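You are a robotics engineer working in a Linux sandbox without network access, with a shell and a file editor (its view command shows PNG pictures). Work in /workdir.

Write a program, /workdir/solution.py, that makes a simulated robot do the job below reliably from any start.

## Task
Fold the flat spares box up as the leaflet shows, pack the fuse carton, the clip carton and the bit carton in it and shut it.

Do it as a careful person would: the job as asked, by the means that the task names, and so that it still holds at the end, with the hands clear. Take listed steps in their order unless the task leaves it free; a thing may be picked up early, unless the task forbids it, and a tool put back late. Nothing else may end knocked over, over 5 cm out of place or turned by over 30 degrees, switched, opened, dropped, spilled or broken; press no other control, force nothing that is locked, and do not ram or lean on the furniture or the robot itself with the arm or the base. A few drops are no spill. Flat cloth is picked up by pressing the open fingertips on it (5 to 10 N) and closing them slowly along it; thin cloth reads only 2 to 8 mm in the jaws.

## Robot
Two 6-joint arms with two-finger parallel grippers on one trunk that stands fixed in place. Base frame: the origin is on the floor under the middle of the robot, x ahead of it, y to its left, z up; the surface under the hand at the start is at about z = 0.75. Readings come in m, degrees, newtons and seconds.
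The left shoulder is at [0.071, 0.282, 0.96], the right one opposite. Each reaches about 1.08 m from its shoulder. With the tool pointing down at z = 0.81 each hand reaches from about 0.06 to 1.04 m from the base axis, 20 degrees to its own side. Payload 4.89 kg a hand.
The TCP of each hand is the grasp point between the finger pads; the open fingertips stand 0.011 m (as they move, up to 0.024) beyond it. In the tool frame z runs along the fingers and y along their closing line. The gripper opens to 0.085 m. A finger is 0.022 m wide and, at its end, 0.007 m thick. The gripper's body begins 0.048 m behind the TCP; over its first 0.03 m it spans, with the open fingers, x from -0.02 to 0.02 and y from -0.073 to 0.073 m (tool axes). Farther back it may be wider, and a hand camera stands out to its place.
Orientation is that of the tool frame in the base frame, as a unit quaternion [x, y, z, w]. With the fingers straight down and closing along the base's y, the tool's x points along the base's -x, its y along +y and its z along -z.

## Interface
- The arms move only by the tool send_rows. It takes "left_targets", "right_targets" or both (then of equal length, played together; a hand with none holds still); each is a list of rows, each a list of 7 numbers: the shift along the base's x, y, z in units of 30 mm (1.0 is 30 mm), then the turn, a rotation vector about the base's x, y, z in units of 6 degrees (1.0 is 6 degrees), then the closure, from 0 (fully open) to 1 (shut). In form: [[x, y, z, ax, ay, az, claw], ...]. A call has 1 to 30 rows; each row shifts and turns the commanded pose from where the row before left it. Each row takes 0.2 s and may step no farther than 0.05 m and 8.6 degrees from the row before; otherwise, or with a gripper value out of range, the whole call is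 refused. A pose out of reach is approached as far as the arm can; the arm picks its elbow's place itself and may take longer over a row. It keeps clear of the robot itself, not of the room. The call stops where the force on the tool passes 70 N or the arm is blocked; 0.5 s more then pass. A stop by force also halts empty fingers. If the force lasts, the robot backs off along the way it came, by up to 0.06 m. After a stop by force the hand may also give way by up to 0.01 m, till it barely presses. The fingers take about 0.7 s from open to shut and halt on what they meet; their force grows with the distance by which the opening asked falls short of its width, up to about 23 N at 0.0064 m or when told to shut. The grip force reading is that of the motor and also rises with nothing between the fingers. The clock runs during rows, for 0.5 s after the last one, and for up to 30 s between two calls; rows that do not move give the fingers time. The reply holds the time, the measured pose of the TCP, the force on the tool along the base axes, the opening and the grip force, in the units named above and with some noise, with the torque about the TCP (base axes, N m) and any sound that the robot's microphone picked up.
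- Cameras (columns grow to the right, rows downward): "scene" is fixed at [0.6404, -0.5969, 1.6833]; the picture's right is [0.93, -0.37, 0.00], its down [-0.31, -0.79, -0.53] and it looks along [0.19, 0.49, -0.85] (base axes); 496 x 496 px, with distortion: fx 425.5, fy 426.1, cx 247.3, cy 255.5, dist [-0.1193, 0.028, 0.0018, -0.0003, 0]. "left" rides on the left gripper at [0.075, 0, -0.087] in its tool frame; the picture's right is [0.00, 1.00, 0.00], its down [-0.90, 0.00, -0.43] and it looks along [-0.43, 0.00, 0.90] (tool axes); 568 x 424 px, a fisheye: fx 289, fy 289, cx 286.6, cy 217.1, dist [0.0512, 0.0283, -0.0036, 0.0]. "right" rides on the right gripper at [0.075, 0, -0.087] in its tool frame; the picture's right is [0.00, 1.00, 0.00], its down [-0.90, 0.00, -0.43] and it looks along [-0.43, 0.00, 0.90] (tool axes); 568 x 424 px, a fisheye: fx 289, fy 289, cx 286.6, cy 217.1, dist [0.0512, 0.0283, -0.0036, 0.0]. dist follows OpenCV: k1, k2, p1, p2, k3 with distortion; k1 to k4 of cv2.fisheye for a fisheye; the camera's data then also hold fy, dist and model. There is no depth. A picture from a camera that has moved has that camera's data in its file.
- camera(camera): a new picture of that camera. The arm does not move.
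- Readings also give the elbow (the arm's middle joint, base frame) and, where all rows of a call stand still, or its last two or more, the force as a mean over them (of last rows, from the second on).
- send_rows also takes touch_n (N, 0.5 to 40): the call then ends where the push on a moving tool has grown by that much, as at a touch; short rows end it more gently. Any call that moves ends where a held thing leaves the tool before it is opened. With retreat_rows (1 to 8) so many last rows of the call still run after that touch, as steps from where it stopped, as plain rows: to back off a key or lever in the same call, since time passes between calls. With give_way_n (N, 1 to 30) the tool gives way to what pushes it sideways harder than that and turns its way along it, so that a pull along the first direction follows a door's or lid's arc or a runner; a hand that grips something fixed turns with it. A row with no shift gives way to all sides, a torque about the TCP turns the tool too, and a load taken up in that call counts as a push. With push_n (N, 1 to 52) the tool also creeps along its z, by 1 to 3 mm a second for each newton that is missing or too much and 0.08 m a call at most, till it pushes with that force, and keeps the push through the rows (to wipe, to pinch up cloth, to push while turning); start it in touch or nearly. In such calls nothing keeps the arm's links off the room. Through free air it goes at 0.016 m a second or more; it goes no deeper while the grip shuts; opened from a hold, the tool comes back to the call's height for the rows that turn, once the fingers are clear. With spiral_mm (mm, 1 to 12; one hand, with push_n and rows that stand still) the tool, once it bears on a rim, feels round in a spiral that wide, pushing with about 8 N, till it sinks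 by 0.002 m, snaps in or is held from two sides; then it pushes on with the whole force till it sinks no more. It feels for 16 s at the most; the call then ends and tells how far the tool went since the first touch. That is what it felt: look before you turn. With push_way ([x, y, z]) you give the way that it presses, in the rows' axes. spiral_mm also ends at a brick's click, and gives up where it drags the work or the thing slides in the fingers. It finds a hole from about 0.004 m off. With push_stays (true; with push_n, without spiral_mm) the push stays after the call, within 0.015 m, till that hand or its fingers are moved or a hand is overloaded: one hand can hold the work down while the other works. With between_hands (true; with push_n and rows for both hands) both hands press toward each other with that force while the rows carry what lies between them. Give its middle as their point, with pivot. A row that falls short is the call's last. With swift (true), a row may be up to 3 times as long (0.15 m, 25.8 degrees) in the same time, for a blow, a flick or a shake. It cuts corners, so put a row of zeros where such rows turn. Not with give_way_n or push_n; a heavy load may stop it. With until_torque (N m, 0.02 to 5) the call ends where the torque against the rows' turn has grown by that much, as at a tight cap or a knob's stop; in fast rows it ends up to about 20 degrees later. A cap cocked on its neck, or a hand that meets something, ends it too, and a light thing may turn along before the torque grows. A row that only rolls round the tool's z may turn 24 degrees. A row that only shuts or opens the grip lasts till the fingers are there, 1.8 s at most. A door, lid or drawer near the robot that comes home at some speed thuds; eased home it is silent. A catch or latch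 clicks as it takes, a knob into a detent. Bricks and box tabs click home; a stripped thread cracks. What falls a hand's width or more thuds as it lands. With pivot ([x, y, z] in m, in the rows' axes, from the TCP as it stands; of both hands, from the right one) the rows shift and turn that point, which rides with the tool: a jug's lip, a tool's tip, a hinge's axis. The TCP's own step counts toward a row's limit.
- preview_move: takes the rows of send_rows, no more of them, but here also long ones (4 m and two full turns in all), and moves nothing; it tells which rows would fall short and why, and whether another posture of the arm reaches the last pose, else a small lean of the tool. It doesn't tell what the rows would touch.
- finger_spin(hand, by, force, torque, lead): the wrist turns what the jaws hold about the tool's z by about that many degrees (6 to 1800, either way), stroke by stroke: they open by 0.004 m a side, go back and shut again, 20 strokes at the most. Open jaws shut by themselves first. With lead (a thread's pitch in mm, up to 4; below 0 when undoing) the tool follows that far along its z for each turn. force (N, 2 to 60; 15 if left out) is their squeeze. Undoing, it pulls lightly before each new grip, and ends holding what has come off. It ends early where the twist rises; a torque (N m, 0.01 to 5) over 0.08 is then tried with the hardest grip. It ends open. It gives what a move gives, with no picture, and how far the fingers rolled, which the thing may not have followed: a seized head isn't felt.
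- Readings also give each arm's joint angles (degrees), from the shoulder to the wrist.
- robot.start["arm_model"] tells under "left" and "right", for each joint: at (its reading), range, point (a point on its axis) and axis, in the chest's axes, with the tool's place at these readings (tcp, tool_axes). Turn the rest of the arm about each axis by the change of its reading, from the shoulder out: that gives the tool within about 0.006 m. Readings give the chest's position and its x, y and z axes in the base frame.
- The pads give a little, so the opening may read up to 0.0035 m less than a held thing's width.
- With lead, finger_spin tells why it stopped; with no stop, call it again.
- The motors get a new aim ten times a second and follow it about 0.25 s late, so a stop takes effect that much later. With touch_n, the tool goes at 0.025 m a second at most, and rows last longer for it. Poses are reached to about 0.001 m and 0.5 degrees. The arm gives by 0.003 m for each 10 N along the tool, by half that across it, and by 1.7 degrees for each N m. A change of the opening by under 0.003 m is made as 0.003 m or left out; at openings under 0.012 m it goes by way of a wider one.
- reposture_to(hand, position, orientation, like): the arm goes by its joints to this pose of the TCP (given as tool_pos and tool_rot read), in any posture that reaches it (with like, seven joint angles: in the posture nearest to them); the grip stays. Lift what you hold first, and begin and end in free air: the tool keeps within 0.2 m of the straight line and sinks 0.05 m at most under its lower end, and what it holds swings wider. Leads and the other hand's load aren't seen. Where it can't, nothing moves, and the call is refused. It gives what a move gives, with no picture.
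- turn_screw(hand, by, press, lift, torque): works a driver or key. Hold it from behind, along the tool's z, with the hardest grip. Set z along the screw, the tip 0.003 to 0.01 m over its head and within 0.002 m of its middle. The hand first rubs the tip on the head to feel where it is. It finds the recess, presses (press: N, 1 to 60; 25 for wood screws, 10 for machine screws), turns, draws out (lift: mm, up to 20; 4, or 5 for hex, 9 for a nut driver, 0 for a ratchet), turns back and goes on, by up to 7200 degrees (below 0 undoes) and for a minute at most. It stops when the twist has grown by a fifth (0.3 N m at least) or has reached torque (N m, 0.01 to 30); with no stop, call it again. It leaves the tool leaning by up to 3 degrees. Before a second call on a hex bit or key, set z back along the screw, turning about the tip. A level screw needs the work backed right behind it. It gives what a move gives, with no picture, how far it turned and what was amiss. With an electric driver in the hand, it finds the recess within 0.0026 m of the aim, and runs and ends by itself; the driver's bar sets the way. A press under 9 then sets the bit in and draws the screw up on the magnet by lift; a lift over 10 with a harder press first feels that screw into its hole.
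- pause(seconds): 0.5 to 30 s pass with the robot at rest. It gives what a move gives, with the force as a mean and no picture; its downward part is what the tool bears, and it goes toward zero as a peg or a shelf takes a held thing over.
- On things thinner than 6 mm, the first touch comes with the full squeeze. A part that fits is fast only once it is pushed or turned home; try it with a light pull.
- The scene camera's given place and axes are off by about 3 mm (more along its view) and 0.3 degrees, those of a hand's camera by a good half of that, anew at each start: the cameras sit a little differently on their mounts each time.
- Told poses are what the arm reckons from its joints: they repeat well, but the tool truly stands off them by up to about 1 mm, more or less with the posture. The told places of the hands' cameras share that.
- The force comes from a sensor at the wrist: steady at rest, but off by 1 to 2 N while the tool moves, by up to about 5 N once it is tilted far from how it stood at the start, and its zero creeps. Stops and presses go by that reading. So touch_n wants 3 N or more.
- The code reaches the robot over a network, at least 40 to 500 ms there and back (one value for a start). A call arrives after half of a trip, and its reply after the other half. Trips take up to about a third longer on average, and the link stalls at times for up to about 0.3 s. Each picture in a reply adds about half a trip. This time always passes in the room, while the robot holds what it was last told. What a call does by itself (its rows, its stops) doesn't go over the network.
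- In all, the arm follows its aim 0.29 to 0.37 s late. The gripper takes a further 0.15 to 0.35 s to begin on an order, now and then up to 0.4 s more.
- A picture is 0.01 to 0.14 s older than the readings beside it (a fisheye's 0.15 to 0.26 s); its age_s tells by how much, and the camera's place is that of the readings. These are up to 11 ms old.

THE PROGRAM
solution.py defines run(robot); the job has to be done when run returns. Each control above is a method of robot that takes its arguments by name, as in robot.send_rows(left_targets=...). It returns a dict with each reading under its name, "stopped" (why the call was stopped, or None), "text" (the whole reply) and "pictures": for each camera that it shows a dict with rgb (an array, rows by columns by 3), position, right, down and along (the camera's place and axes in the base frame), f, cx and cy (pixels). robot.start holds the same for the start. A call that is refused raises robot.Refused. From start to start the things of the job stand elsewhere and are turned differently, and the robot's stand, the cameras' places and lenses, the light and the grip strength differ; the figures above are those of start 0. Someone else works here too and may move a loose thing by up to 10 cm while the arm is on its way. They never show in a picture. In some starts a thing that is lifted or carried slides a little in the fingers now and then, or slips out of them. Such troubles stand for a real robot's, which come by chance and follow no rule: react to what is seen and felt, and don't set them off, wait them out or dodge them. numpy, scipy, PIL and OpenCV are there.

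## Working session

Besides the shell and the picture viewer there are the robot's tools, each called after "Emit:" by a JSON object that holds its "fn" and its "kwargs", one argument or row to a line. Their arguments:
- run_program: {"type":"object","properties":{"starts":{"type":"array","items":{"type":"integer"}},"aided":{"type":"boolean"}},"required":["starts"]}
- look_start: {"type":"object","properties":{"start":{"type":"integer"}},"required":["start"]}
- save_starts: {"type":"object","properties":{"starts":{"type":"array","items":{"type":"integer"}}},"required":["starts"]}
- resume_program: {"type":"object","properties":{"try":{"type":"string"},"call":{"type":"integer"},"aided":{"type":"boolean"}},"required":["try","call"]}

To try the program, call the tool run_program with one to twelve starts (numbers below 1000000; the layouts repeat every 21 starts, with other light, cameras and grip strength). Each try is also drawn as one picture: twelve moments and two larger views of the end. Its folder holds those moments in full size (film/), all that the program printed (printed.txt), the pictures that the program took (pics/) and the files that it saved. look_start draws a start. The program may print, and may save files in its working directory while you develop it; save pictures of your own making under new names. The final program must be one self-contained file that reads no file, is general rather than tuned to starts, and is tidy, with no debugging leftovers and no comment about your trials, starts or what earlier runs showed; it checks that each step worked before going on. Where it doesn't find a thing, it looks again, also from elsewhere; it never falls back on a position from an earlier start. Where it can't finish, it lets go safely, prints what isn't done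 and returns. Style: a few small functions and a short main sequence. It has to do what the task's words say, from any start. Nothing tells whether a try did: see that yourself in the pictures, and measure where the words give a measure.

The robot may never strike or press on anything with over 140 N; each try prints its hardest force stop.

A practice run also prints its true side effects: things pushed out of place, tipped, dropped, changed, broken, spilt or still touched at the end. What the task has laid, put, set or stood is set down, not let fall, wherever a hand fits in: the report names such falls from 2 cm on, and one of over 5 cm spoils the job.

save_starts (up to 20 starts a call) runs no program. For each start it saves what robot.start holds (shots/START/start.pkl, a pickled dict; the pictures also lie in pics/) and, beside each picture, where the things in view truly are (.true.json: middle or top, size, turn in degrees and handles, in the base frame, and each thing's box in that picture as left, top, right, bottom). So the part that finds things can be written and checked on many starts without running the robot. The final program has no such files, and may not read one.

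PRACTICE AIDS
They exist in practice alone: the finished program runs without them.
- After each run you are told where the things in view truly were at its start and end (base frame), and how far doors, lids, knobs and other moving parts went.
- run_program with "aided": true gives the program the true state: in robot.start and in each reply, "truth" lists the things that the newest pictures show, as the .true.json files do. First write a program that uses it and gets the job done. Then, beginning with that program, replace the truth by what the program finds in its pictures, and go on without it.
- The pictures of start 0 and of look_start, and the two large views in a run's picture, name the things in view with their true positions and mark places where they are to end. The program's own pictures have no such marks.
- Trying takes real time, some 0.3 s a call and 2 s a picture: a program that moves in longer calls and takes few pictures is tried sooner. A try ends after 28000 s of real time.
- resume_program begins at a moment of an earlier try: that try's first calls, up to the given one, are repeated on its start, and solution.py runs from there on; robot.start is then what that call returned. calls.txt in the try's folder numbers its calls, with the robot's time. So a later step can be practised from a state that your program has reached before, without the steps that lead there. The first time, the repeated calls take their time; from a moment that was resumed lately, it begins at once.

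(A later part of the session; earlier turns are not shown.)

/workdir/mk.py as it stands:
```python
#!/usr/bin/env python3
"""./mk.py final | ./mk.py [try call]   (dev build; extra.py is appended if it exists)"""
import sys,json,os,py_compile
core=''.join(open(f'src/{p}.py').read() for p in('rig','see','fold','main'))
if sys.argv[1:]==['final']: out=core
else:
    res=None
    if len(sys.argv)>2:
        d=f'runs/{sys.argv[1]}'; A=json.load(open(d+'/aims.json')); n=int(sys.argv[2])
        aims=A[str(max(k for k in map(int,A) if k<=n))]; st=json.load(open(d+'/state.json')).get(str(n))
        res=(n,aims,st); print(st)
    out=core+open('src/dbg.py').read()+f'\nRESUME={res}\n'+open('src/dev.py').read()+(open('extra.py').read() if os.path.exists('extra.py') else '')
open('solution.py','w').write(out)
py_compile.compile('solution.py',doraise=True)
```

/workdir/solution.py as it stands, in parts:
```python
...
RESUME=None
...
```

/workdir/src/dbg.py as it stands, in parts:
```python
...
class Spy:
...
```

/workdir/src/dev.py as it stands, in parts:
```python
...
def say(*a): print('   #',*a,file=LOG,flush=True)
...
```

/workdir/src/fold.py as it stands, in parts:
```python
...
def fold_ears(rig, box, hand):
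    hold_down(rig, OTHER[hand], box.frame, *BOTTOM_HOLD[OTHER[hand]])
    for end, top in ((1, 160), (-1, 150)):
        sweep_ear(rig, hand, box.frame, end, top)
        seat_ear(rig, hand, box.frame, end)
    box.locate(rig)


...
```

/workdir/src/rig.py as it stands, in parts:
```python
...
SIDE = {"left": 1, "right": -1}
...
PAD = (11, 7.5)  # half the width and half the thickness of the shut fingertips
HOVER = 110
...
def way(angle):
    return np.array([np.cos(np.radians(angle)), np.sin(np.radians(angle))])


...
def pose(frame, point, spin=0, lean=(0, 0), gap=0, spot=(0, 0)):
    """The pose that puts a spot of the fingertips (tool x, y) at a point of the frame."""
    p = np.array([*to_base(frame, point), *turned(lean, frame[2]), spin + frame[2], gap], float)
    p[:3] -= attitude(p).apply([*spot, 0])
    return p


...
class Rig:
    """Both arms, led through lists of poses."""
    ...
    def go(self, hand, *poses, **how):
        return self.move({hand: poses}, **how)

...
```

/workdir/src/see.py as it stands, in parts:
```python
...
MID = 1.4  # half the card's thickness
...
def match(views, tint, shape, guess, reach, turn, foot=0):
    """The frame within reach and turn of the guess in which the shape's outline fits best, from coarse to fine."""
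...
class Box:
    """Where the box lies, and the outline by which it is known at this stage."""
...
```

```bash
cd /workdir && for s in 10 17 30 26 23 29 32 33 40; do echo "== $s"; grep -A8 "STEP 14" runs/050_start$s/long.txt | sed -n '2p;6,8p' | cut -c1-230; done; echo; sed -n '/STEP 2 /,/STEP 4/p' runs/050_start17/long.txt | cut -c1-220 | head -42
```

```text
== 10
217         l[-19.3 138.4 270. ]g85 f[-0.3  0.1 -0.6] r[ 82.3 -86.7  76.3]g31 f[-0.4 -0.6  0.1] box(-1,1,0,h180,t0) L=90 R=90 lf=90 rf=90 lb=89 rb=91 F=90 T=81 I=98
221         l[-307.7   15.   -10.5]g0 f[-2.5  3.   2.2] r[ 82.7 -46.3  27.7]g10 f[-0.6  1.9  6.8] box(-1,2,0,h180,t0) L=90 lf=90 rf=90 lb=89 F=90 T=81 I=99 lw=96 rw=97 fl=67
222         l[-157.8   15.4  163.1]g0 f[-3.4  4.2  3.9] r[ 82.6 -46.8  27.7]g10 f[0.1 0.7 5.7] box(-1,1,0,h180,t0) L=90 lf=90 rf=90 lb=89 F=90 T=81 I=99 lid=11 lw=96 rw=97 fl=62
223         l[-45.8  14.9  86.3]g0 f[-1.7  1.8  3.2] r[ 82.9 -46.8  27.6]g10 f[0.9 0.2 4.2] box(-1,1,0,h180,t0) L=90 lf=90 rb=91 F=90 T=81 I=99 B=90 lid=53 lw=96 rw=96 fl=62
== 17
235         l[-19.8 138.1 269.7]g85 f[-0.3 -0.2 -0.3] r[ 83.3 -86.5  76.1]g32 f[-1.1 -1.3  0.3] box(2,-0,0,h180,t0) L=90 R=90 lf=90 rf=90 lb=90 rb=94 F=90 T=82 I=98
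239         l[-307.6   15.3  -10.5]g0 f[-1.3  0.3 -0.1] r[ 83.1 -45.7  28.7]g10 f[-2.3  0.6  7.4] box(-1,-1,1,h180,t0) L=90 lf=90 rf=90 lb=90 F=90 T=82 I=99 lw=98 rw=96 fl=65
240         l[-157.5   14.9  163.3]g0 f[-1.1  1.5  0. ] r[ 83.3 -46.1  28.7]g10 f[0.5 0.4 6.6] box(0,-0,1,h180,t0) L=90 lf=90 rf=90 lb=90 F=90 T=82 I=99 lid=11 lw=98 rw=96 fl=61
241         l[-45.8  14.9  86.5]g0 f[-1.6  0.5  1.3] r[ 83.4 -46.3  28.5]g10 f[ 0.8 -2.2  4.8] box(0,-0,0,h180,t0) L=90 lf=90 rb=94 F=90 T=82 I=99 B=91 lid=52 lw=98 rw=96 fl=61
== 30
219         l[-19.6 137.7 269.5]g85 f[ 0.4 -0.  -0.3] r[ 82.7 -86.8  75.4]g31 f[0.8 0.5 0.3] box(2,-1,0,h180,t0) L=90 R=90 lf=90 rf=90 lb=92 rb=92 F=90 T=82 I=97 lw=96
223         l[-308.6   15.3  -10.8]g0 f[-2.4  1.1 -0.7] r[ 82.7 -46.3  27.3]g10 f[0.4 1.2 6.4] box(-0,-0,1,h180,t0) L=90 lf=90 rf=90 lb=92 F=90 T=82 I=98 lw=96 rw=97 fl=68
224         l[-157.6   14.8  163. ]g0 f[-0.6  1.2 -2.2] r[ 83.2 -46.3  27.4]g10 f[1.8 2.4 6.6] box(-0,-1,1,h180,t0) L=90 lf=90 rf=90 lb=92 F=90 T=82 I=98 lid=11 lw=96 rw=97 fl=58
225         l[-46.3  15.1  85.4]g0 f[0.2 0.4 1.1] r[ 83.4 -46.2  27.3]g10 f[3.6 0.7 3.6] box(-0,-0,0,h180,t0) L=90 lf=90 lb=92 rb=92 F=90 T=82 I=98 B=91 lid=53 lw=96 rw=97
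== 26
217         l[-20.5 138.3 269.9]g85 f[-0.1 -1.   0.2] r[ 82.8 -85.9  76.5]g31 f[2.1 0.7 2.3] box(1,-0,0,h180,t0) L=90 R=90 lf=90 rf=90 lb=90 rb=89 F=90 T=81 I=98 lw=97
221         l[-308.6   15.2  -10.1]g0 f[-3.4 -2.1  0.1] r[ 83.3 -45.4  27.9]g10 f[1.7 0.6 6.4] box(0,-1,1,h180,t0) L=90 lf=90 rf=90 lb=90 F=90 T=82 I=99 lw=97 rw=95 fl=68
222         l[-157.5   14.9  162.5]g0 f[-0.7 -2.4 -0.4] r[ 83.5 -45.5  27.8]g10 f[2.1 1.5 7. ] box(0,-1,1,h180,t0) L=90 lf=90 rf=90 lb=90 F=90 T=82 I=99 lid=11 lw=97 rw=95 fl=61
223         l[-45.7  14.7  86.2]g0 f[-1.6 -2.   1.6] r[ 84.2 -45.7  28. ]g10 f[3.1 1.2 7.5] box(1,-0,0,h179,t0) L=90 lf=90 lb=90 rb=90 F=90 T=82 I=99 B=90 lid=52 lw=97 rw=95
== 23
218         l[-19.5 138.3 269.8]g85 f[-0.5  0.4 -0.1] r[ 82.8 -86.4  75.9]g31 f[0.8 0.5 0.9] box(2,-0,0,h180,t0) L=90 R=90 lf=90 rf=90 lb=91 rb=91 F=90 T=81 I=98
222         l[-308.    14.5  -10.1]g0 f[-1.4  0.8  0.1] r[ 83.5 -46.6  27. ]g10 f[0.  0.3 6.1] box(0,-1,1,h180,t0) L=90 lf=90 rf=90 lb=91 F=90 T=82 I=99 lw=97 rw=96 fl=65
223         l[-158.1   14.7  163.4]g0 f[-1.3  1.5  0.4] r[ 83.8 -46.7  27. ]g10 f[1.3 0.9 5.8] box(0,-1,1,h180,t0) L=90 lf=90 rf=90 lb=91 F=90 T=82 I=99 lid=11 lw=97 rw=96 fl=58
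224         l[-46.   14.7  86.3]g0 f[-1.   0.4  2.2] r[ 83.6 -46.6  27. ]g10 f[ 3.6 -0.3  5.3] box(0,-1,0,h180,t0) L=90 lf=90 lb=91 rb=91 F=90 T=82 I=99 B=90 lid=52 lw=97 rw=96
== 29
251         l[-19.7 138.3 270.5]g85 f[ 0.1 -0.9  0.5] r[ 82.3 -86.   75.9]g31 f[1.  0.1 4.6] box(-0,0,0,h180,t0) L=90 R=90 lf=90 rf=90 lb=91 rb=91 F=90 T=82 I=98 lw=97
255         l[-307.9   14.7  -10.3]g0 f[-0.2 -1.4  0.7] r[ 82.  -45.6  27.8]g10 f[-0.  -0.9  9.6] box(-1,-1,1,h180,t0) L=90 lf=90 rf=90 lb=91 F=90 T=82 I=98 lw=97 rw=97 fl=67
256         l[-158.    14.9  163.4]g0 f[-0.8 -2.   0.6] r[ 82.4 -45.7  27.8]g10 f[ 1.4  0.9 11.3] box(-1,-1,1,h-179,t0) L=90 lf=90 rf=90 lb=91 F=90 T=82 I=98 lid=11 lw=97 rw=97 fl=61
257         l[-45.6  14.2  85.9]g0 f[-1.5 -1.   1.5] r[ 83.2 -45.7  27.6]g10 f[ 2.   1.2 11.3] box(-0,-1,0,h180,t0) L=90 lf=90 rb=91 F=90 T=82 I=98 B=90 lid=54 lw=97 rw=97 fl=61
== 32
217         l[-19.5 138.3 269.7]g85 f[ 0.3  0.2 -0.2] r[ 82.7 -86.2  75.9]g31 f[0.4 0.6 1.1] box(1,0,0,h180,t0) L=90 R=90 lf=90 rf=90 lb=90 rb=89 F=90 T=81 I=98 lw=96
221         l[-308.3   14.7  -10.2]g0 f[-2.7  0.7 -0.1] r[ 83.  -46.3  27.9]g10 f[0.1 0.4 6.2] box(-0,-0,1,h180,t0) L=90 lf=90 rf=90 lb=90 F=90 T=81 I=99 lid=-2 lw=96 rw=95 fl=68
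222         l[-157.8   13.9  163. ]g0 f[-0.3  1.7 -0.1] r[ 83.4 -46.3  27.8]g10 f[0.6 0.8 6.5] box(1,0,0,h180,t0) L=90 lf=90 rf=90 lb=90 F=90 T=81 I=99 lid=11 lw=96 rw=95 fl=60
223         l[-45.4  14.7  86.1]g0 f[-0.6  1.   2. ] r[ 83.4 -46.3  27.9]g10 f[0.9 0.8 6.2] box(1,0,0,h180,t0) L=90 lf=90 rb=90 F=90 T=81 I=99 B=90 lid=53 lw=96 rw=95 fl=60
== 33
218         l[-19.4 138.1 269.8]g85 f[-0.6  0.4  0.1] r[ 82.4 -85.9  76.4]g32 f[-1.2  2.7  0.9] box(4,-2,0,h180,t0) L=90 R=90 lf=90 rf=90 lb=90 rb=90 F=90 T=81 I=98 lw=98
222         l[-307.9   15.5  -10.1]g0 f[-3.6  0.2  0. ] r[ 82.7 -46.3  28.1]g10 f[-1.3  2.6  6.9] box(-0,-2,0,h180,t0) L=90 lf=90 rf=90 lb=90 F=90 T=82 I=99 lw=98 rw=94 fl=67
223         l[-157.4   15.3  163. ]g0 f[-1.5  0.3 -0.1] r[ 83.1 -46.4  27.8]g10 f[-0.6  2.9  5.6] box(-0,-2,0,h180,t0) L=90 lf=90 rf=90 lb=90 F=90 T=82 I=99 lid=11 lw=98 rw=94 fl=56
224         l[-46.1  15.8  85.5]g0 f[-2.  -0.2  2.1] r[ 83.  -46.4  27.8]g10 f[-0.2  2.7  4.6] box(-0,-2,0,h180,t0) L=90 lf=90 rb=90 F=90 T=82 I=99 B=90 lid=52 lw=98 rw=94 fl=56
== 40
228         l[-19.2 138.6 270.1]g85 f[ 0.4  0.3 -0.2] r[ 82.4 -85.8  76.2]g31 f[-0.1  0.4  0.4] box(1,-1,0,h180,t0) L=90 R=90 lf=90 rf=90 lb=88 rb=89 F=90 T=82 I=98 lw=96
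232         l[-307.8   14.4  -10.5]g0 f[-2.  -0.6 -2.1] r[ 83.4 -46.2  28. ]g10 f[-0.6 -0.1  4.2] box(-0,-1,1,h180,t0) L=90 lf=90 rf=90 lb=88 F=90 T=82 I=99 lw=96 rw=93 fl=68
233         l[-157.8   15.   162.8]g0 f[-0.6 -0.3 -3.4] r[ 83.6 -46.3  27.9]g10 f[ 0.  -0.2  4.7] box(1,-1,1,h180,t0) L=90 lf=90 rf=90 lb=88 F=90 T=82 I=99 lid=11 lw=96 rw=93 fl=60
234         l[-45.6  15.   85.4]g0 f[-1.  -0.2  0.1] r[ 83.6 -46.3  27.8]g10 f[0.8 0.6 4.6] box(1,-1,0,h180,t0) L=90 lf=90 rb=90 F=90 T=82 I=99 B=90 lid=52 lw=96 rw=93 fl=60

   # STEP 2 fold the right side call 30
 31         l[10.2 29.4 24.3]g0 f[-0.1  0.4  0.9] r[  71.6 -140.2  270.5]g85 f[ 0.3 -0.4  0.2] box(3,-2,0,h0,t0) L=92 lf=-35 lb=-35
 32         l[10.6 24.9  6.5]g0 f[-4.2  2.2 21.4] r[  71.2 -140.1  270.7]g85 f[ 0.6 -0.3  0. ] box(3,-2,0,h0,t0) L=92 lf=-35 lb=-35
 33         l[11.  24.8  6.5]g0 f[-3.1  1.4 20.9] r[ -61.6 -136.8  -19.8]g0 f[-1.1 -2.4  1. ] box(4,-2,0,h0,t0) L=92 lf=-35 lb=-35
 34         l[11.6 25.4  7.3]g0 f[-0.6  3.2 21.9] r[-61.  -63.8  16.8]g0 f[ -4.7 -16.2  22.7] box(4,-1,1,h0,t2) L=91 R=147 lf=-35 rf=-25 lb=-35 rb=-25 B=-2
 35         l[12.  25.6  6.3]g0 f[ 0.3  3.5 20.6] r[-61.  -60.4  12.6]g0 f[-0.7 -4.2 11.6] box(4,-1,0,h-1,t0) L=91 R=158 lf=-35 rf=-70 lb=-35 rb=-70
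 36         l[12.  25.5  6.3]g0 f[ 0.6  3.4 20.1] r[ -62.1 -107.4  110.4]g0 f[-1.7 -1.5  0.2] box(4,-1,0,h-1,t0) L=91 R=92 lf=-35 rf=-38 lb=-35 rb=-38
 37         l[-60.5 140.4 257.3]g85 f[ 0.   0.  -0.4] r[ -63.4 -139.6  256.4]g85 f[ 0.3 -0.1 -0.9] box(4,-1,0,h-1,t0) L=91 R=92 lf=-35 rf=-38 lb=-35 rb=-38
 40         l[ 75.9 139.7 269.9]g85 f[-0.8 -0.3 -0.5] r[  72.  -139.8  270.2]g85 f[ 0.3 -0.4  0.1] box(4,-1,0,h-1,t0) L=91 R=92 lf=-35 rf=-38 lb=-35 rb=-38
 42 seen    box(4,-1,0,h-0,t0) L=91 R=92 lf=-35 rf=-38 lb=-35 rb=-38
   # err [ 3.7 -0.8 -0.1] [array([ 4.1, -2.8,  0. ]), array([ 3.3,  1.3, -0.2])] [0.73, 0.67]
   # rim -0.04
   # STEP 3 fold the right ears call 42
 43         l[ 9.7 29.7 23.7]g0 f[-0.1  0.   0.8] r[  73.  -139.4  270.3]g85 f[ 0.6 -0.3  0.1] box(4,-1,0,h-0,t0) L=91 R=92 lf=-35 rf=-38 lb=-35 rb=-38
 44         l[10.1 24.9  6.5]g0 f[-4.9  2.3 23.4] r[  72.6 -139.2  270.8]g85 f[ 0.4 -0.2  0.2] box(4,-1,0,h-0,t0) L=91 R=92 lf=-35 rf=-38 lb=-35 rb=-38
 45         l[10.4 24.8  6.5]g0 f[-4.5  2.  24. ] r[ 101.6 -126.    33.2]g0 f[ 0.8 -0.3  0.1] box(4,-1,0,h-0,t0) L=91 R=92 lf=-35 rf=-38 lb=-35 rb=-38
   ~46 box [0.53, -0.081, 0.751]-90 -> [0.518, -0.071, 0.751]-90
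 46         l[ 9.5 26.   6.5]g0 f[-6.9  5.9 23.9] r[ 50.2 -60.1  20.5]g0 f[ 1.7  0.2 -0.2] box(-8,9,0,h-0,t0) L=91 R=82 lf=-35 rf=-37 lb=-35 rb=165
 47         l[10.  25.6  6.3]g0 f[-5.2  4.5 23.5] r[ 50.2 -60.2  20.3]g0 f[ 1.4  0.5 -0.1] box(-7,8,0,h-0,t0) L=91 R=82 lf=-35 rf=-37 lb=-35 rb=164
 48         l[10.3 25.3  6.3]g0 f[-4.4  3.6 23.3] r[117.8 -62.8 110.1]g0 f[ 0.7 -0.2 -0.4] box(-7,8,0,h-0,t0) L=91 R=82 lf=-35 rf=-37 lb=-35 rb=94
 49         l[10.4 25.2  6.3]g0 f[-3.4  3.1 23. ] r[ 82.6 -58.2  59.8]g0 f[ 0.8 -0.1  0.8] box(-7,8,0,h-0,t0) L=91 R=82 lf=-35 rf=-37 lb=-35 rb=94
 50         l[10.7 25.   6.5]g0 f[-3.4  2.9 22.9] r[ 83.3 -58.1  45.6]g0 f[ 0.9 -0.4  0.5] box(-6,8,0,h-0,t0) L=91 R=82 lf=-35 rf=-37 lb=-35 rb=94
 51         l[10.8 24.9  6.5]g0 f[-3.2  2.7 23.4] r[ 82.6 -57.9 109.8]g0 f[ 0.8 -0.3 -0.4] box(-6,8,0,h-0,t0) L=91 R=82 lf=-35 rf=-37 lb=-35 rb=94
 52         l[ 10.4  51.8 110.3]g0 f[0.4 0.5 0.1] r[ 83.  -58.  109.3]g0 f[ 0.8 -0.8 -0.6] box(-7,10,1,h-0,t2) L=91 R=82 lf=-35 rf=-37 lb=-35 rb=94 B=-3
 53         l[ 73.3 139.4 256.7]g85 f[-0.5 -0.2 -0.2] r[  73.6 -140.1  257.1]g85 f[ 0.8  0.7 -0.8] box(-7,10,1,h-0,t2) L=91 R=82 lf=-35 rf=-37 lb=-35 rb=94 B=-3
 55 seen    box(1,-0,1,h1,t2) L=91 R=82 lf=-35 rf=-37 lb=-35 rb=94 B=-3
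   # err [ 1.2 -0.4  0.7] [array([ 1.4, -2.8,  1. ]), array([1. , 1.9, 0.4])] [0.88, 0.68]
 56         l[10.8 29.6 24. ]g0 f[-0.1  0.1  0.5] r[  84.2 -149.6  270.1]g85 f[ 0.8  0.3 -0.8] box(1,-0,1,h1,t2) L=91 R=82 lf=-35 rf=-37 lb=-35 rb=94 B=-3
 57         l[10.5 24.7  6.4]g0 f[-5.   1.9 24.4] r[  83.6 -149.5  270.4]g85 f[ 0.8  0.5 -0.7] box(1,-0,0,h1,t0) L=91 R=82 lf=-35 rf=-37 lb=-35 rb=94
 58         l[10.8 24.7  6.4]g0 f[-5.1  1.6 24.7] r[ 101.6 -125.1   33.2]g0 f[0.8 0.2 0. ] box(2,-0,0,h1,t0) L=91 R=82 lf=-35 lb=-35 rb=94
 59         l[11.3 24.4  6.7]g0 f[-3.2  1.4 23.7] r[ 50.6 -59.5  20.2]g0 f[ 1.   1.1 -0.4] box(2,-1,0,h1,t0) L=91 R=82 lf=-35 rf=-37 lb=-35 rb=156
 60         l[11.5 24.4  6.7]g0 f[-2.6  1.  23.7] r[ 50.9 -59.8  20.3]g0 f[ 1.4  1.  -0.2] box(2,-1,0,h-0,t0) L=91 R=82 lf=-35 rf=-37 lb=-35 rb=156
 61         l[11.6 24.3  6.7]g0 f[-2.5  0.6 23.8] r[118.3 -62.3 109.6]g0 f[ 0.7 -0.6 -0.2] box(2,-1,0,h1,t0) L=91 R=82 lf=-35 lb=-35 rb=94
 62         l[11.7 24.3  6.7]g0 f[-2.2  0.5 23.2] r[ 82.9 -57.8  60. ]g0 f[ 0.9  0.1 -0.2] box(2,-1,0,h1,t0) L=91 R=82 lf=-35 lb=-35 rb=94
 63         l[11.7 24.3  6.7]g0 f[-2.1  0.2 23.3] r[ 83.2 -57.2  47.4]g0 f[-0.   2.5  4.8] box(2,-1,0,h1,t0) L=91 R=90 lf=-35 rf=-37 lb=-35 rb=94
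 64         l[11.7 24.3  6.7]g0 f[-2.   0.9 23.3] r[ 82.9 -58.  110.1]g0 f[ 0.2  0.  -0.5] box(2,-1,0,h1,t0) L=91 R=90 lf=-35 rf=-37 lb=-35 rb=94
 65         l[11.8 24.3  6.7]g0 f[-2.5 -1.3 23.6] r[-100.8 -125.2   19.5]g0 f[ 0.6 -0.1 -0.2] box(2,-1,0,h1,t0) L=91 R=90 lf=-35 rf=-37 lb=-35 rb=94
 66         l[12.  24.5  6.7]g0 f[-1.9 -1.  23.4] r[-55.9 -53.9  19.5]g0 f[-0.2  0.3  0. ] box(3,-1,0,h-0,t0) L=91 R=88 lf=-35 rf=145 lb=-35 rb=94
 67         l[12.1 24.5  6.7]g0 f[-1.5 -0.8 23.1] r[-56.  -53.8  19.6]g0 f[ 0.2  0.4 -0.4] box(3,-1,0,h-0,t0) L=91 R=88 lf=-35 rf=144 lb=-35 rb=94
 68         l[12.1 24.5  6.7]g0 f[-1.3 -0.6 23.2] r[-117.7  -61.8  109.9]g0 f[ 0.5 -0.2  0.2] box(3,-1,0,h-0,t0) L=91 R=87 lf=-35 rf=83 lb=-35 rb=94
 69         l[12.2 24.5  6.7]g0 f[-1.6 -0.9 23.4] r[-82.3 -57.6  60. ]g0 f[ 0.5 -0.4 -0.2] box(3,-0,0,h-0,t0) L=91 R=87 lf=-35 rf=83 lb=-35 rb=94
 70         l[12.2 24.5  6.7]g0 f[-1.2 -0.8 22.9] r[-82.2 -57.3  47.3]g0 f[0.1 2.1 4.8] box(3,-1,0,h-0,t0) L=91 R=90 lf=-35 rf=82 lb=-35 rb=94
```

```bash
cd /workdir && sed -n '137,184p' runs/050_start27/long.txt | cut -c1-240; ls runs/050_start27/film
```

```text
   # STEP 7 fold the lid's first wing call 129
130         l[-61.3 138.6 269.8]g85 f[ 0.1 -0.6  0.1] r[-204.9  -19.    25.2]g0 f[0.2 0.2 0.9] box(-2,-2,3,h178,t2) L=90 R=90 lf=90 lb=90 rb=86 I=98 B=-5
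131         l[-61.8 138.6 270.1]g85 f[ 0.2 -0.8  0.2] r[-205.1  -14.7    5.2]g0 f[-4.6 -0.9 19.6] box(-2,-2,1,h178,t1) L=90 R=90 lf=90 lb=90 rb=86 I=98 B=-3 lid=2
132         l[-255.3  126.7  -20. ]g0 f[ 0.1  1.  -0.9] r[-204.9  -14.6    5.2]g0 f[-4.4  0.7 20. ] box(-1,-2,1,h178,t1) L=90 R=90 lf=90 lb=90 rb=86 I=98 B=-3 lid=2
133         l[-255.1   60.2    8.9]g0 f[-0.3  2.2  3.7] r[-204.4  -14.8    5.2]g0 f[-3.1 -0.7 19. ] box(-1,-3,1,h178,t1) L=90 R=90 lf=90 lb=90 rb=86 I=98 B=-3 lid=2 rw=165
134         l[-255.1   60.1    8.7]g0 f[-0.1  1.6  3.2] r[-204.2  -14.7    5.1]g0 f[-2.6 -0.6 19.3] box(-1,-3,1,h178,t1) L=90 R=90 lf=90 lb=90 rb=86 I=98 B=-3 lid=2 rw=166
135         l[-255.8  100.   109.7]g0 f[ 0.4  0.9 -1.5] r[-204.2  -14.7    5.1]g0 f[-1.7 -0.7 18.8] box(-1,-3,1,h178,t1) L=90 R=90 lf=90 lb=90 rb=86 I=98 B=-3 lid=2 rw=98
136         l[-249.7  139.7  257.4]g85 f[-0.2 -0.8 -0.6] r[-259.2 -140.4  257.2]g85 f[ 0.5  0.7 -0.5] box(-1,-3,2,h178,t1) L=90 R=90 rf=90 lb=90 rb=86 B=-3 lid=2 rw=98
139         l[-62.  142.5 269.8]g85 f[-0.5 -1.1 -0.1] r[ -68.5 -138.3  269.9]g85 f[0.3 0.2 0.1] box(-1,-3,2,h178,t1) L=90 R=90 lf=90 rf=90 lb=90 rb=86 T=81 I=98 B=-3 rw=98
141 seen    box(0,-3,2,h179,t1) L=90 R=90 lf=90 rf=90 lb=90 rb=86 T=81 I=98 B=-3 rw=98
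   # err [ 0.4 -2.9 -0.9] [array([-0.5, -5.7, -1.3]), array([ 1.2, -0.2, -0.6])] [1.0, 0.86]
   # rim 0.02
   # STEP 8 fold the lid's flap call 141
142         l[-62.7 142.  269.8]g85 f[-0.  -1.  -0.4] r[-205.6  -18.4   24.4]g0 f[0.6 0.2 1. ] box(0,-3,2,h179,t1) L=90 R=90 lb=90 rb=86 T=81 I=98 B=-3 lid=2 rw=98
143         l[-63.2 142.  270.2]g85 f[-0.1 -1.1 -0.2] r[-204.9  -14.     5.2]g0 f[-5.1 -1.2 21.7] box(0,-3,1,h179,t1) L=90 R=90 lb=90 rb=86 T=81 I=98 B=-3 lid=2 rw=98
144         l[-343.1   34.6  -20.4]g0 f[-0.1 -1.   0.5] r[-204.7  -13.9    5.1]g0 f[-4.6 -0.5 22. ] box(0,-3,1,h179,t1) L=90 R=90 lb=90 rb=86 T=81 I=98 B=-3 lid=2 rw=98
145         l[-293.5   34.3   26. ]g0 f[-3.1 -2.5  1.6] r[-204.5  -13.9    5.1]g0 f[-3.9 -0.3 21.2] box(0,-3,1,h179,t1) L=90 R=90 lb=90 rb=86 T=81 I=98 B=-3 lid=2 rw=98 fl=106
146         l[-293.2   34.5   25.9]g0 f[-2.7 -2.2  1.6] r[-204.4  -13.9    5. ]g0 f[-3.1 -0.1 21.3] box(1,-3,1,h179,t1) L=90 R=90 lb=90 rb=86 T=81 I=98 B=-3 lid=2 rw=98 fl=106
147         l[-326.4   34.9  109.6]g0 f[ 0.3 -0.8  0. ] r[-204.4  -13.9    4.9]g0 f[-1.7  0.9 20.6] box(1,-3,1,h179,t1) L=90 R=90 lb=90 rb=86 T=81 I=98 B=-3 lid=2 rw=98 fl=61
148         l[-296.   139.6  257.7]g85 f[-0.5 -1.1 -0.1] r[-301.1 -139.1  256.8]g85 f[ 0.3  0.5 -0.2] box(0,-4,1,h179,t1) L=90 R=90 lb=90 rb=86 B=-3 lid=2 rw=98 fl=61
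151         l[-62.2 141.4 269.1]g85 f[-0.4 -0.7  0.4] r[ -67.6 -138.9  269.6]g85 f[-0.2  0.   0.1] box(0,-4,1,h179,t1) L=90 R=90 lf=90 rf=90 lb=90 rb=86 T=81 I=98 B=-3 rw=98
153 seen    box(0,-3,1,h180,t1) L=90 R=90 lf=90 rf=90 lb=90 rb=86 T=81 I=98 B=-3 rw=98
   # err [ 0.1 -3.3 -0.3] [array([-0.3, -5.9, -0.5]), array([ 0.5, -0.8, -0.1])] [1.0, 0.76]
   # rim 0.07
   # STEP 9 fold the lid's second wing call 153
154         l[-205.2   19.    24.8]g0 f[ 0.3 -0.1 -0.4] r[ -66.1 -139.1  269.5]g85 f[0.  0.3 0.2] box(0,-3,1,h180,t1) L=90 R=90 rf=90 lb=90 rb=86 I=98 B=-3 lid=2 rw=98 fl=61
155         l[-205.3   15.     5.6]g0 f[-5.   1.6 19.2] r[ -66.6 -139.   269.9]g85 f[ 0.3  0.3 -0.2] box(0,-3,1,h180,t1) L=90 R=90 rf=90 lb=90 rb=86 I=98 B=-3 lid=2 rw=98 fl=61
156         l[-205.2   15.     5.6]g0 f[-4.2  1.7 18.9] r[-255.3 -126.4  -20.2]g0 f[ 0.9 -0.9  1.2] box(0,-3,1,h180,t1) L=90 R=90 rf=90 lb=90 rb=86 I=98 B=-3 lid=2 rw=98 fl=61
157         l[-204.7   14.9    5.6]g0 f[-3.1  1.3 18.7] r[-254.   -59.9    8.8]g0 f[-0.9 -2.5  4.5] box(1,-2,1,h180,t1) L=90 R=90 rf=90 lb=90 rb=86 I=98 B=-3 lid=2 lw=164 rw=98 fl=61
158         l[-204.6   14.9    5.7]g0 f[-2.9  1.3 18.7] r[-253.9  -59.7    8.7]g0 f[-0.3 -2.5  4.4] box(1,-2,1,h180,t1) L=90 R=90 rf=90 lb=90 rb=86 I=98 B=-3 lid=2 lw=164 rw=98 fl=61
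159         l[-204.5   14.8    5.7]g0 f[-2.9  1.5 18.8] r[-255.   -99.9  110.3]g0 f[ 0.6 -0.5  0.4] box(1,-2,1,h180,t1) L=90 R=90 rf=90 lb=90 rb=86 I=98 B=-3 lid=2 lw=97 rw=98 fl=61
160         l[-254.   139.5  257.3]g85 f[-0.2 -0.9 -0.1] r[-254.3 -140.8  256. ]g85 f[0.8 0.4 0.2] box(1,-2,1,h180,t1) L=90 R=90 lf=90 lb=90 rb=86 B=-3 lid=2 lw=97 rw=98 fl=61
163         l[-64.4 141.  269.7]g85 f[-0.4 -0.5 -0.3] r[ -66.5 -139.   270.5]g85 f[ 0.5  0.5 -0.2] box(1,-2,1,h180,t1) L=90 R=90 lf=90 rf=90 lb=90 rb=86 T=81 I=98 B=-3 lw=97 rw=98
165 seen    box(1,-3,1,h179,t1) L=90 R=90 lf=90 rf=90 lb=90 rb=86 T=81 I=98 B=-3 lw=97 rw=98
   # err [ 0.8 -3.  -0.8] [array([ 0. , -6. , -1.3]), array([ 1.5,  0.1, -0.3])] [1.0, 0.83]
   # rim 0.01
   # STEP 10 draw the tray near call 165
166         l[-198.4  445.   270.1]g85 f[-0.2 -0.4 -0.2] r[ -68.  -139.3  270.5]g85 f[ 0.   0.5 -0.2] box(1,-3,1,h179,t1) L=90 R=90 lf=90 lb=90 rb=86 F=90 T=81 I=98 B=-3 lw=97
167         l[-198.3  444.9  270. ]g85 f[-0.3 -0.4 -0.2] r[-49.9 -86.7  85.2]g24 f[0.4 0.3 0.7] box(1,-3,1,h179,t1) L=90 R=90 lf=90 rf=90 lb=90 rb=86 F=90 T=81 I=98 B=-3 lw=97
168         l[-198.4  444.9  270. ]g85 f[-0.3 -0.6  0. ] r[-50.1 -86.8  22.5]g24 f[0.7 0.6 0.9] box(1,-3,1,h179,t1) L=90 R=90 lf=90 lb=90 rb=86 F=90 T=81 I=98 B=-3 lid=2 lw=97
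169         l[-198.4  444.9  270. ]g85 f[-0.4 -0.4  0. ] r[-50.1 -86.7  22.5]g3 f[0.8 0.7 0.6] box(-0,0,2,h-180,t1) L=90 R=90 lf=90 lb=90 rb=86 F=90 T=81 I=98 B=-3 lid=2 lw=97
   ~170 box [0.825, -0.042, 0.753]91 -> [0.694, -0.075, 0.754]80
170         l[-198.4  444.9  270. ]g85 f[-0.4 -0.6  0.2] r[-196.8 -106.8   23.9]g3 f[ 0.8  0.6 -0.6] box(-132,-31,3,h169,t1) L=90 R=90 lf=90 lb=90 rb=86 F=90 T=81 I=98 B=-7 lw=97
171         l[-198.4  444.9  270. ]g85 f[-0.3 -0.6  0.1] r[-197.3 -106.8   24.7]g21 f[ 0.7  0.6 -0.2] box(-132,-31,2,h169,t1) L=90 R=90 lf=90 lb=90 rb=86 F=90 T=81 I=98 B=-7 lw=97
172         l[-198.3  444.8  270. ]g85 f[-0.1 -0.6 -0.1] r[-197.5 -107.7   94.3]g21 f[ 0.4  0.7 -0.5] box(-132,-31,2,h169,t1) L=90 R=90 lf=90 rf=90 lb=90 rb=86 F=90 T=81 I=98 B=-7 lw=97
173         l[-124.   109.   269.6]g85 f[-0.4 -0.9 -0.2] r[-128.1 -171.1  256.9]g85 f[ 0.6  0.7 -0.2] box(-132,-31,2,h169,t1) L=90 R=90 lf=90 rf=90 lb=90 rb=86 F=90 T=81 I=98 B=-7 rw=98
175 seen    box(1,-2,2,h-180,t1) L=90 R=90 lf=90 rf=90 lb=90 rb=86 F=90 T=81 I=98 B=-7 rw=98
   # err [ 0.8 -1.5  0. ] [array([ 1.6, -4.2,  0.2]), array([-0.1,  1.1, -0.1])] [1.0, 0.99]
00_0s.png
01_32s.png
02_74s.png
03_100s.png
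04_132s.png
05_194s.png
06_249s.png
07_344s.png
08_426s.png
09_529s.png
10_730s.png
11_800s.png
```

```bash
cd /workdir
cat > st_ears.py <<'E'
import re,glob,sys
for d in sorted(sum((glob.glob(f'runs/{p}_start*') for p in sys.argv[1:]),[])):
    try: L=open(d+'/long.txt').read().split('\n')
    except: continue
    o=d[5:]
    for st,S,b in ((3,'R','rb'),(4,'L','lb')):
        i=[k for k,l in enumerate(L) if f'STEP {st} ' in l]
        if not i: continue
        R=[l for l in L[i[0]+1:i[0]+22] if re.match(r'\s*\d+ ',l)]
        g=lambda l,n:(re.search(r' %s=(-?\d+)'%n,l) or [0,'?'])[1]
        bx=lambda l:[int(x) for x in re.search(r'box\((-?\d+),(-?\d+)',l).groups()] if 'box(' in l else [0,0]
        try:
            a,c,e=bx(R[1]),bx(R[3]),bx(R[10])
            o+=f' | {S}={g(R[0],S)} {b}={g(R[0],b)} off{a} moved {c[0]-a[0]},{c[1]-a[1]} then {e[0]-c[0]},{e[1]-c[1]}'
        except Exception as ex: o+=' | ?'
    print(o)
E
python3 st_ears.py 042 043 050
```

```text
042_start1 | R=92 rb=-38 off[1, -1] moved 2,1 then 0,-1 | L=91 lb=-35 off[1, -1] moved 1,0 then 1,0
042_start18 | R=91 rb=-34 off[1, 1] moved 1,0 then 0,-1 | L=91 lb=-36 off[1, 1] moved 0,0 then 1,0
042_start20 | R=92 rb=-37 off[-1, 0] moved 0,0 then 1,0 | L=92 lb=-37 off[-1, 0] moved 1,0 then 0,0
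042_start7 | R=92 rb=-39 off[2, -2] moved 1,0 then 0,0 | L=90 lb=-33 off[2, -2] moved 0,0 then 1,0
043_start10 | R=91 rb=-34 off[-1, 2] moved 1,0 then 1,0 | L=93 lb=-39 off[0, 2] moved 0,0 then 1,0
043_start13 | R=92 rb=-39 off[1, -1] moved 1,0 then 0,-1 | L=92 lb=-36 off[1, -2] moved 0,0 then 1,0
043_start16 | R=92 rb=-36 off[2, 1] moved 0,0 then 1,0 | L=92 lb=-38 off[2, 0] moved 1,-1 then 0,1
043_start17 | R=92 rb=-38 off[3, -1] moved 2,1 then 0,0 | L=91 lb=-33 off[3, -1] moved 1,0 then 0,0
043_start21 | R=92 rb=-38 off[-1, 0] moved 0,0 then 1,-1 | L=92 lb=-36 off[-1, -1] moved 1,0 then 1,0
043_start24 | R=92 rb=-38 off[1, -1] moved 1,0 then 1,-1 | L=91 lb=-33 off[1, -2] moved 1,0 then 1,0
043_start26 | R=92 rb=-37 off[1, 0] moved 1,0 then 1,0 | L=91 lb=-35 off[1, 0] moved 0,0 then 1,0
043_start27 | R=92 rb=-36 off[2, -3] moved -2,4 then 2,-1 | L=87 lb=-18 off[2, -3] moved 1,0 then 1,0
043_start30 | R=92 rb=-38 off[1, -2] moved 2,1 then 0,-1 | L=91 lb=-35 off[3, -1] moved 0,0 then 1,0
043_start35 | R=91 rb=-34 off[2, 1] moved 0,0 then 1,-1 | L=92 lb=-38 off[2, 1] moved 1,0 then 0,0
043_start36 | R=92 rb=-37 off[2, 1] moved 1,0 then 1,0 | L=91 lb=-35 off[3, 1] moved 0,0 then 1,0
043_start4 | R=92 rb=-36 off[-3, 0] moved 1,0 then 0,0 | L=92 lb=-37 off[-3, 1] moved 1,0 then 0,0
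050_start10 | R=91 rb=-34 off[0, 2] moved 1,0 then 0,0 | L=92 lb=-39 off[-1, 2] moved 1,0 then 1,0
050_start17 | R=92 rb=-38 off[4, -1] moved -12,10 then 1,1 | L=91 lb=-35 off[1, -1] moved 0,0 then 0,0
050_start23 | R=92 rb=-39 off[3, -1] moved 0,1 then 1,0 | L=90 lb=-31 off[3, -1] moved 0,0 then 1,0
050_start26 | R=91 rb=-35 off[2, -1] moved 0,0 then 1,0 | L=91 lb=-33 off[1, -1] moved 1,0 then 0,0
050_start27 | R=92 rb=-38 off[2, -3] moved -25,20 then 2,1 | L=87 lb=-18 off[-3, -3] moved 0,0 then 0,0
050_start29 | R=92 rb=-38 off[1, 0] moved 0,1 then 1,-1 | L=92 lb=-37 off[1, 0] moved 1,-1 then 1,1
050_start30 | R=92 rb=-36 off[2, -1] moved 1,1 then 1,-1 | L=91 lb=-35 off[2, -1] moved 1,-1 then 1,1
050_start32 | R=91 rb=-33 off[0, -1] moved 1,-1 then 0,0 | L=90 lb=-30 off[0, -1] moved 0,0 then 1,0
050_start33 | R=92 rb=-36 off[1, 0] moved 0,-1 then 1,0 | L=91 lb=-35 off[1, 0] moved 1,0 then 0,0
050_start40 | R=92 rb=-37 off[-2, -1] moved 1,0 then 0,0 | L=86 lb=-13 off[-2, -2] moved 1,0 then 0,0
```

```bash
cd /workdir && cat > extra.py <<'E'

def sweep_ear(rig, hand, frame, end, top):
    def at(angle, z=20):
        c, s = way(angle)
        off = MID + PAD[1] * abs(s) + PAD[0] * abs(c)
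        return pose(frame, (end * (83.2 + 40 * c + off * s), SIDE[hand] * (87 + off * c - 40 * s), z), -90 * SIDE[hand])

    rig.go(hand, at(-45, HOVER), at(-45))
    for a in range(-30, 111, 10): rig.go(hand, at(a), step=10); say(a)
    raise SystemExit
def run(robot):
    rig,box=Rig(Spy(robot)),Box(); RIG.append(rig)
    s=RESUME[2]; box.frame=np.array(s['frame']); LAST[0]=box.frame
    try: fold_ears(rig,box,'right')
    except SystemExit: pass
E
./mk.py 050_start27 42
```

```text
{'i': 3, 'frame': [618.476864166187, -65.62998294077609, 3.343], 'edge': 603, 'shape': 'SPINE'}
```

Emit:
{"fn": "resume_program", "kwargs": {
  "try": "050_start27",
  "call": 42,
  "aided": true
}}

```text
start 27: the program ran to its end; ended at 138 s after 18 calls; force stops 0; side effects: spares box is still touched; spares box right back ear is still touched; picture: runs/051_start27/film.png
truly, at the start (base frame, m): flat spares box middle [0.76, -0.192, 0.751], turned 27.0 degrees; fuse carton middle [0.78, 0.204, 0.769], turned -4.0 degrees; flat spares box inside top [0.759, -0.191, 0.753], turned 27.0 degrees; clip carton middle [0.78, 0.286, 0.769], turned 0.0 degrees; bit carton middle [0.779, 0.368, 0.768], turned 4.0 degrees; flat spares box left side middle [0.661, -0.243, 0.751], turned to 0.0 degrees (shut 90.0, open 0.0); flat spares box left front ear middle [0.713, -0.343, 0.751], turned to -0.0 degrees (shut 90.0, open 0.0); flat spares box front wall middle [0.811, -0.291, 0.751], turned to -0.0 degrees (shut 90.0, open 0.0); flat spares box left back ear middle [0.611, -0.144, 0.751], turned to 0.0 degrees (shut 90.0, open 0.0); flat spares box wall top middle [0.824, -0.316, 0.751], turned to -0.0 degrees (shut 90.0, open 0.0); flat spares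 box back wall middle [0.709, -0.093, 0.751], turned to -0.0 degrees (shut 90.0, open 0.0); flat spares box inner wall middle [0.836, -0.34, 0.751], turned to 0.0 degrees (shut 90.0, open 0.0); flat spares box right side middle [0.859, -0.141, 0.751], turned to 0.0 degrees (shut 90.0, open 0.0); flat spares box right front ear middle [0.91, -0.241, 0.751], turned to -0.0 degrees (shut 90.0, open 0.0); spares board middle [0.78, 0.286, 0.754], turned 0.0 degrees; flat spares box left lid wing middle [0.57, -0.042, 0.751], turned to 0.0 degrees (shut 90.0, open 0.0)
truly, at the end (base frame, m): flat spares box middle [0.602, -0.054, 0.751], turned -89.0 degrees; fuse carton middle [0.78, 0.204, 0.769], turned -4.0 degrees; flat spares box inside top [0.604, -0.054, 0.753], turned -89.0 degrees; clip carton middle [0.78, 0.286, 0.769], turned 0.0 degrees; bit carton middle [0.779, 0.368, 0.768], turned 4.0 degrees; flat spares box right back ear middle [0.697, -0.111, 0.781], turned to 63.0 degrees (shut 90.0, open 0.0); flat spares box left side middle [0.598, 0.034, 0.775], turned to 87.2 degrees (shut 90.0, open 0.0); flat spares box back wall middle [0.713, -0.052, 0.756], turned to -15.0 degrees (shut 90.0, open 0.0); flat spares box right side middle [0.602, -0.137, 0.776], turned to 98.7 degrees (shut 90.0, open 0.0); flat spares box left back ear middle [0.707, 0.045, 0.786], turned to -18.3 degrees (shut 90.0, open 0.0); flat spares box right lid wing middle [0.824, -0.15, 0.752], turned to 0.1 degrees (shut 90.0, open 0.0); flat spares box lid middle [0.819, -0.05, 0.752], turned to 9.4 degrees (shut 90.0, open 0.0); flat spares box front wall middle [0.492, -0.056, 0.74], turned to -0.9 degrees (shut 90.0, open 0.0); flat spares box left front ear middle [0.488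, 0.041, 0.764], turned to -18.3 degrees (shut 90.0, open 0.0); flat spares box wall top middle [0.464, -0.057, 0.736], turned to -0.1 degrees (shut 90.0, open 0.0); flat spares box right front ear middle [0.496, -0.157, 0.768], turned to -37.5 degrees (shut 90.0, open 0.0)
truly, parts that move: flat spares box left side turns from 90 (shut) to 0 (open) degrees: 0 at the start, 0 to 150.4 on the way, 87.2 at the end; flat spares box left front ear turns from 90 (shut) to 0 (open) degrees: -0 at the start, -42.5 to -0 on the way, -18.3 at the end; flat spares box front wall turns from 90 (shut) to 0 (open) degrees: -0 at the start, -1.4 to -0 on the way, -0.9 at the end; flat spares box left back ear turns from 90 (shut) to 0 (open) degrees: 0 at the start, -42.4 to 0.1 on the way, -18.3 at the end; flat spares box wall top turns from 90 (shut) to 0 (open) degrees: -0 at the start, -0.1 to -0 on the way, -0.1 at the end; flat spares box back wall turns from 90 (shut) to 0 (open) degrees: -0 at the start, -16.4 to -0 on the way, -15 at the end; flat spares box inner wall turns from 90 (shut) to 0 (open) degrees: 0 at the start, 0 to 0.1 on the way, 0.1 at the end; flat spares box right side turns from 90 (shut) to 0 (open) degrees: 0 at the start, 0 to 158.3 on the way, 98.7 at the end
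```

```bash
cd /workdir && cut -c1-220 runs/051_start27/long.txt
```

```text
 43         l[10.8 29.9 24.7]g0 f[ 0.3  0.6 -0.5] r[  64.9 -140.5  269.9]g85 f[-0.3 -0.1  0.4] box(1,-2,0,h-0,t0) L=87 R=92 lf=-18 rf=-38 lb=-18 rb=-38
 44         l[11.1 25.2  6.1]g0 f[-4.7  2.6 18.9] r[  64.5 -140.4  270.3]g85 f[-0.3 -0.1  0.5] box(2,-3,0,h-0,t0) L=87 R=92 lf=-18 rf=-38 lb=-18 rb=-38
 45         l[11.6 24.9  6.2]g0 f[-3.2  2.4 18.6] r[ 101.8 -125.6   33.7]g0 f[-0.5 -0.1  0.6] box(2,-3,0,h-0,t0) L=87 R=92 lf=-18 rf=-38 lb=-18 rb=-38
 46         l[11.9 24.9  6.2]g0 f[-2.8  2.  18.2] r[ 110.8 -119.7   20.4]g0 f[-0.2 -0.1  0.2] box(2,-3,0,h-0,t0) L=87 R=92 lf=-18 rf=-38 lb=-18 rb=-30
   # -30
 47         l[12.1 24.8  6.2]g0 f[-2.6  1.7 18.4] r[ 116.6 -114.5   20.3]g0 f[-0.  -0.7  0.3] box(3,-3,0,h-0,t0) L=87 R=92 lf=-18 lb=-18 rb=-19
   # -20
 48         l[12.2 24.8  6.1]g0 f[-2.2  2.1 18.4] r[ 120.9 -107.6   20. ]g0 f[ 0.1 -0.7 -0.2] box(3,-3,0,h-0,t0) L=87 R=92 lf=-18 lb=-18 rb=-8
   # -10
 49         l[12.2 24.8  6.1]g0 f[-2.3  1.6 18. ] r[ 123.6 -100.1   19.9]g0 f[ 0.1 -1.3  0.5] box(3,-3,0,h-0,t0) L=87 R=92 lf=-18 lb=-18 rb=3
   # 0
 50         l[12.3 24.8  6.1]g0 f[-2.   1.5 18.1] r[125.3 -94.2  19.9]g0 f[-0.4 -1.2  0.1] box(3,-3,0,h-0,t0) L=87 R=92 lf=-18 lb=-18 rb=13
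   # 10
 51         l[12.3 24.8  6.1]g0 f[-1.7  1.2 18. ] r[125.7 -87.   20.3]g0 f[ 0.  -0.9  0.3] box(3,-3,0,h1,t0) L=87 R=92 lf=-18 lb=-18 rb=24
   # 20
 52         l[12.4 24.8  6.1]g0 f[-1.6  1.6 18.2] r[126.1 -80.4  19.7]g0 f[ 0.5 -1.3  0. ] box(3,-4,0,h1,t0) L=87 R=92 lf=-18 lb=-18 rb=33
   # 30
 53         l[12.4 25.   6.3]g0 f[-1.9  2.3 18.5] r[124.8 -75.3  20.4]g0 f[ 2.2 -6.4  0.9] box(3,-3,1,h1,t1) L=87 R=95 lf=-18 rf=-38 lb=-18 rb=38 B=-2
   # 40
 54         l[11.7 25.9  6.7]g0 f[-3.2  5.5 20.2] r[122.7 -69.8  22.4]g0 f[  5.1 -11.5   3.7] box(3,-2,1,h1,t2) L=87 R=97 lf=-18 rf=-38 lb=-18 rb=44 B=-5 lid=3
   # 50
 55         l[11.  26.7  7.1]g0 f[-6.3  7.9 22. ] r[120.5 -65.8  24.4]g0 f[ 13.  -15.    6.6] box(2,-2,1,h2,t3) L=87 R=100 lf=-18 rf=-38 lb=-18 rb=48 B=-9 lid=6
   # 60
 56         l[10.3 27.1  7.5]g0 f[-7.6 10.4 23.2] r[117.  -62.1  26.6]g0 f[ 20.7 -20.   10. ] box(2,-1,2,h2,t5) L=87 R=101 lf=-18 rf=-38 lb=-18 rb=53 B=-13 lid=9
   # 70
 57         l[ 9.1 27.4  8.1]g0 f[-11.   10.8  24.2] r[111.7 -58.   28. ]g0 f[ 24.  -22.1  12. ] box(-0,2,2,h2,t6) L=87 R=102 lf=-18 rf=-38 lb=-18 rb=57 B=-16 lid=11
   # 80
 58         l[ 8.6 26.9  8. ]g0 f[-12.2   9.6  24.6] r[102.9 -55.2  27.9]g0 f[ 24.8 -20.9  12.1] box(-7,6,1,h1,t6) L=87 R=100 lf=-18 rf=-38 lb=-18 rb=61 B=-15 lid=10
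   # 90
 59         l[ 8.2 26.6  7.8]g0 f[-12.1   9.2  24.4] r[ 97.3 -53.9  27.4]g0 f[ 23.5 -21.2  11.1] box(-11,9,0,h-0,t6) L=87 R=99 lf=-18 rf=-38 lb=-18 rb=62 B=-15 lid=10
   # 100
 60         l[ 8.1 26.4  7.8]g0 f[-12.5   8.8  24.1] r[ 91.2 -53.3  27.2]g0 f[ 23.8 -20.1  11. ] box(-16,13,0,h-2,t6) L=87 R=99 lf=-18 rf=-38 lb=-18 rb=63 B=-15 lid=9
   # 110
```

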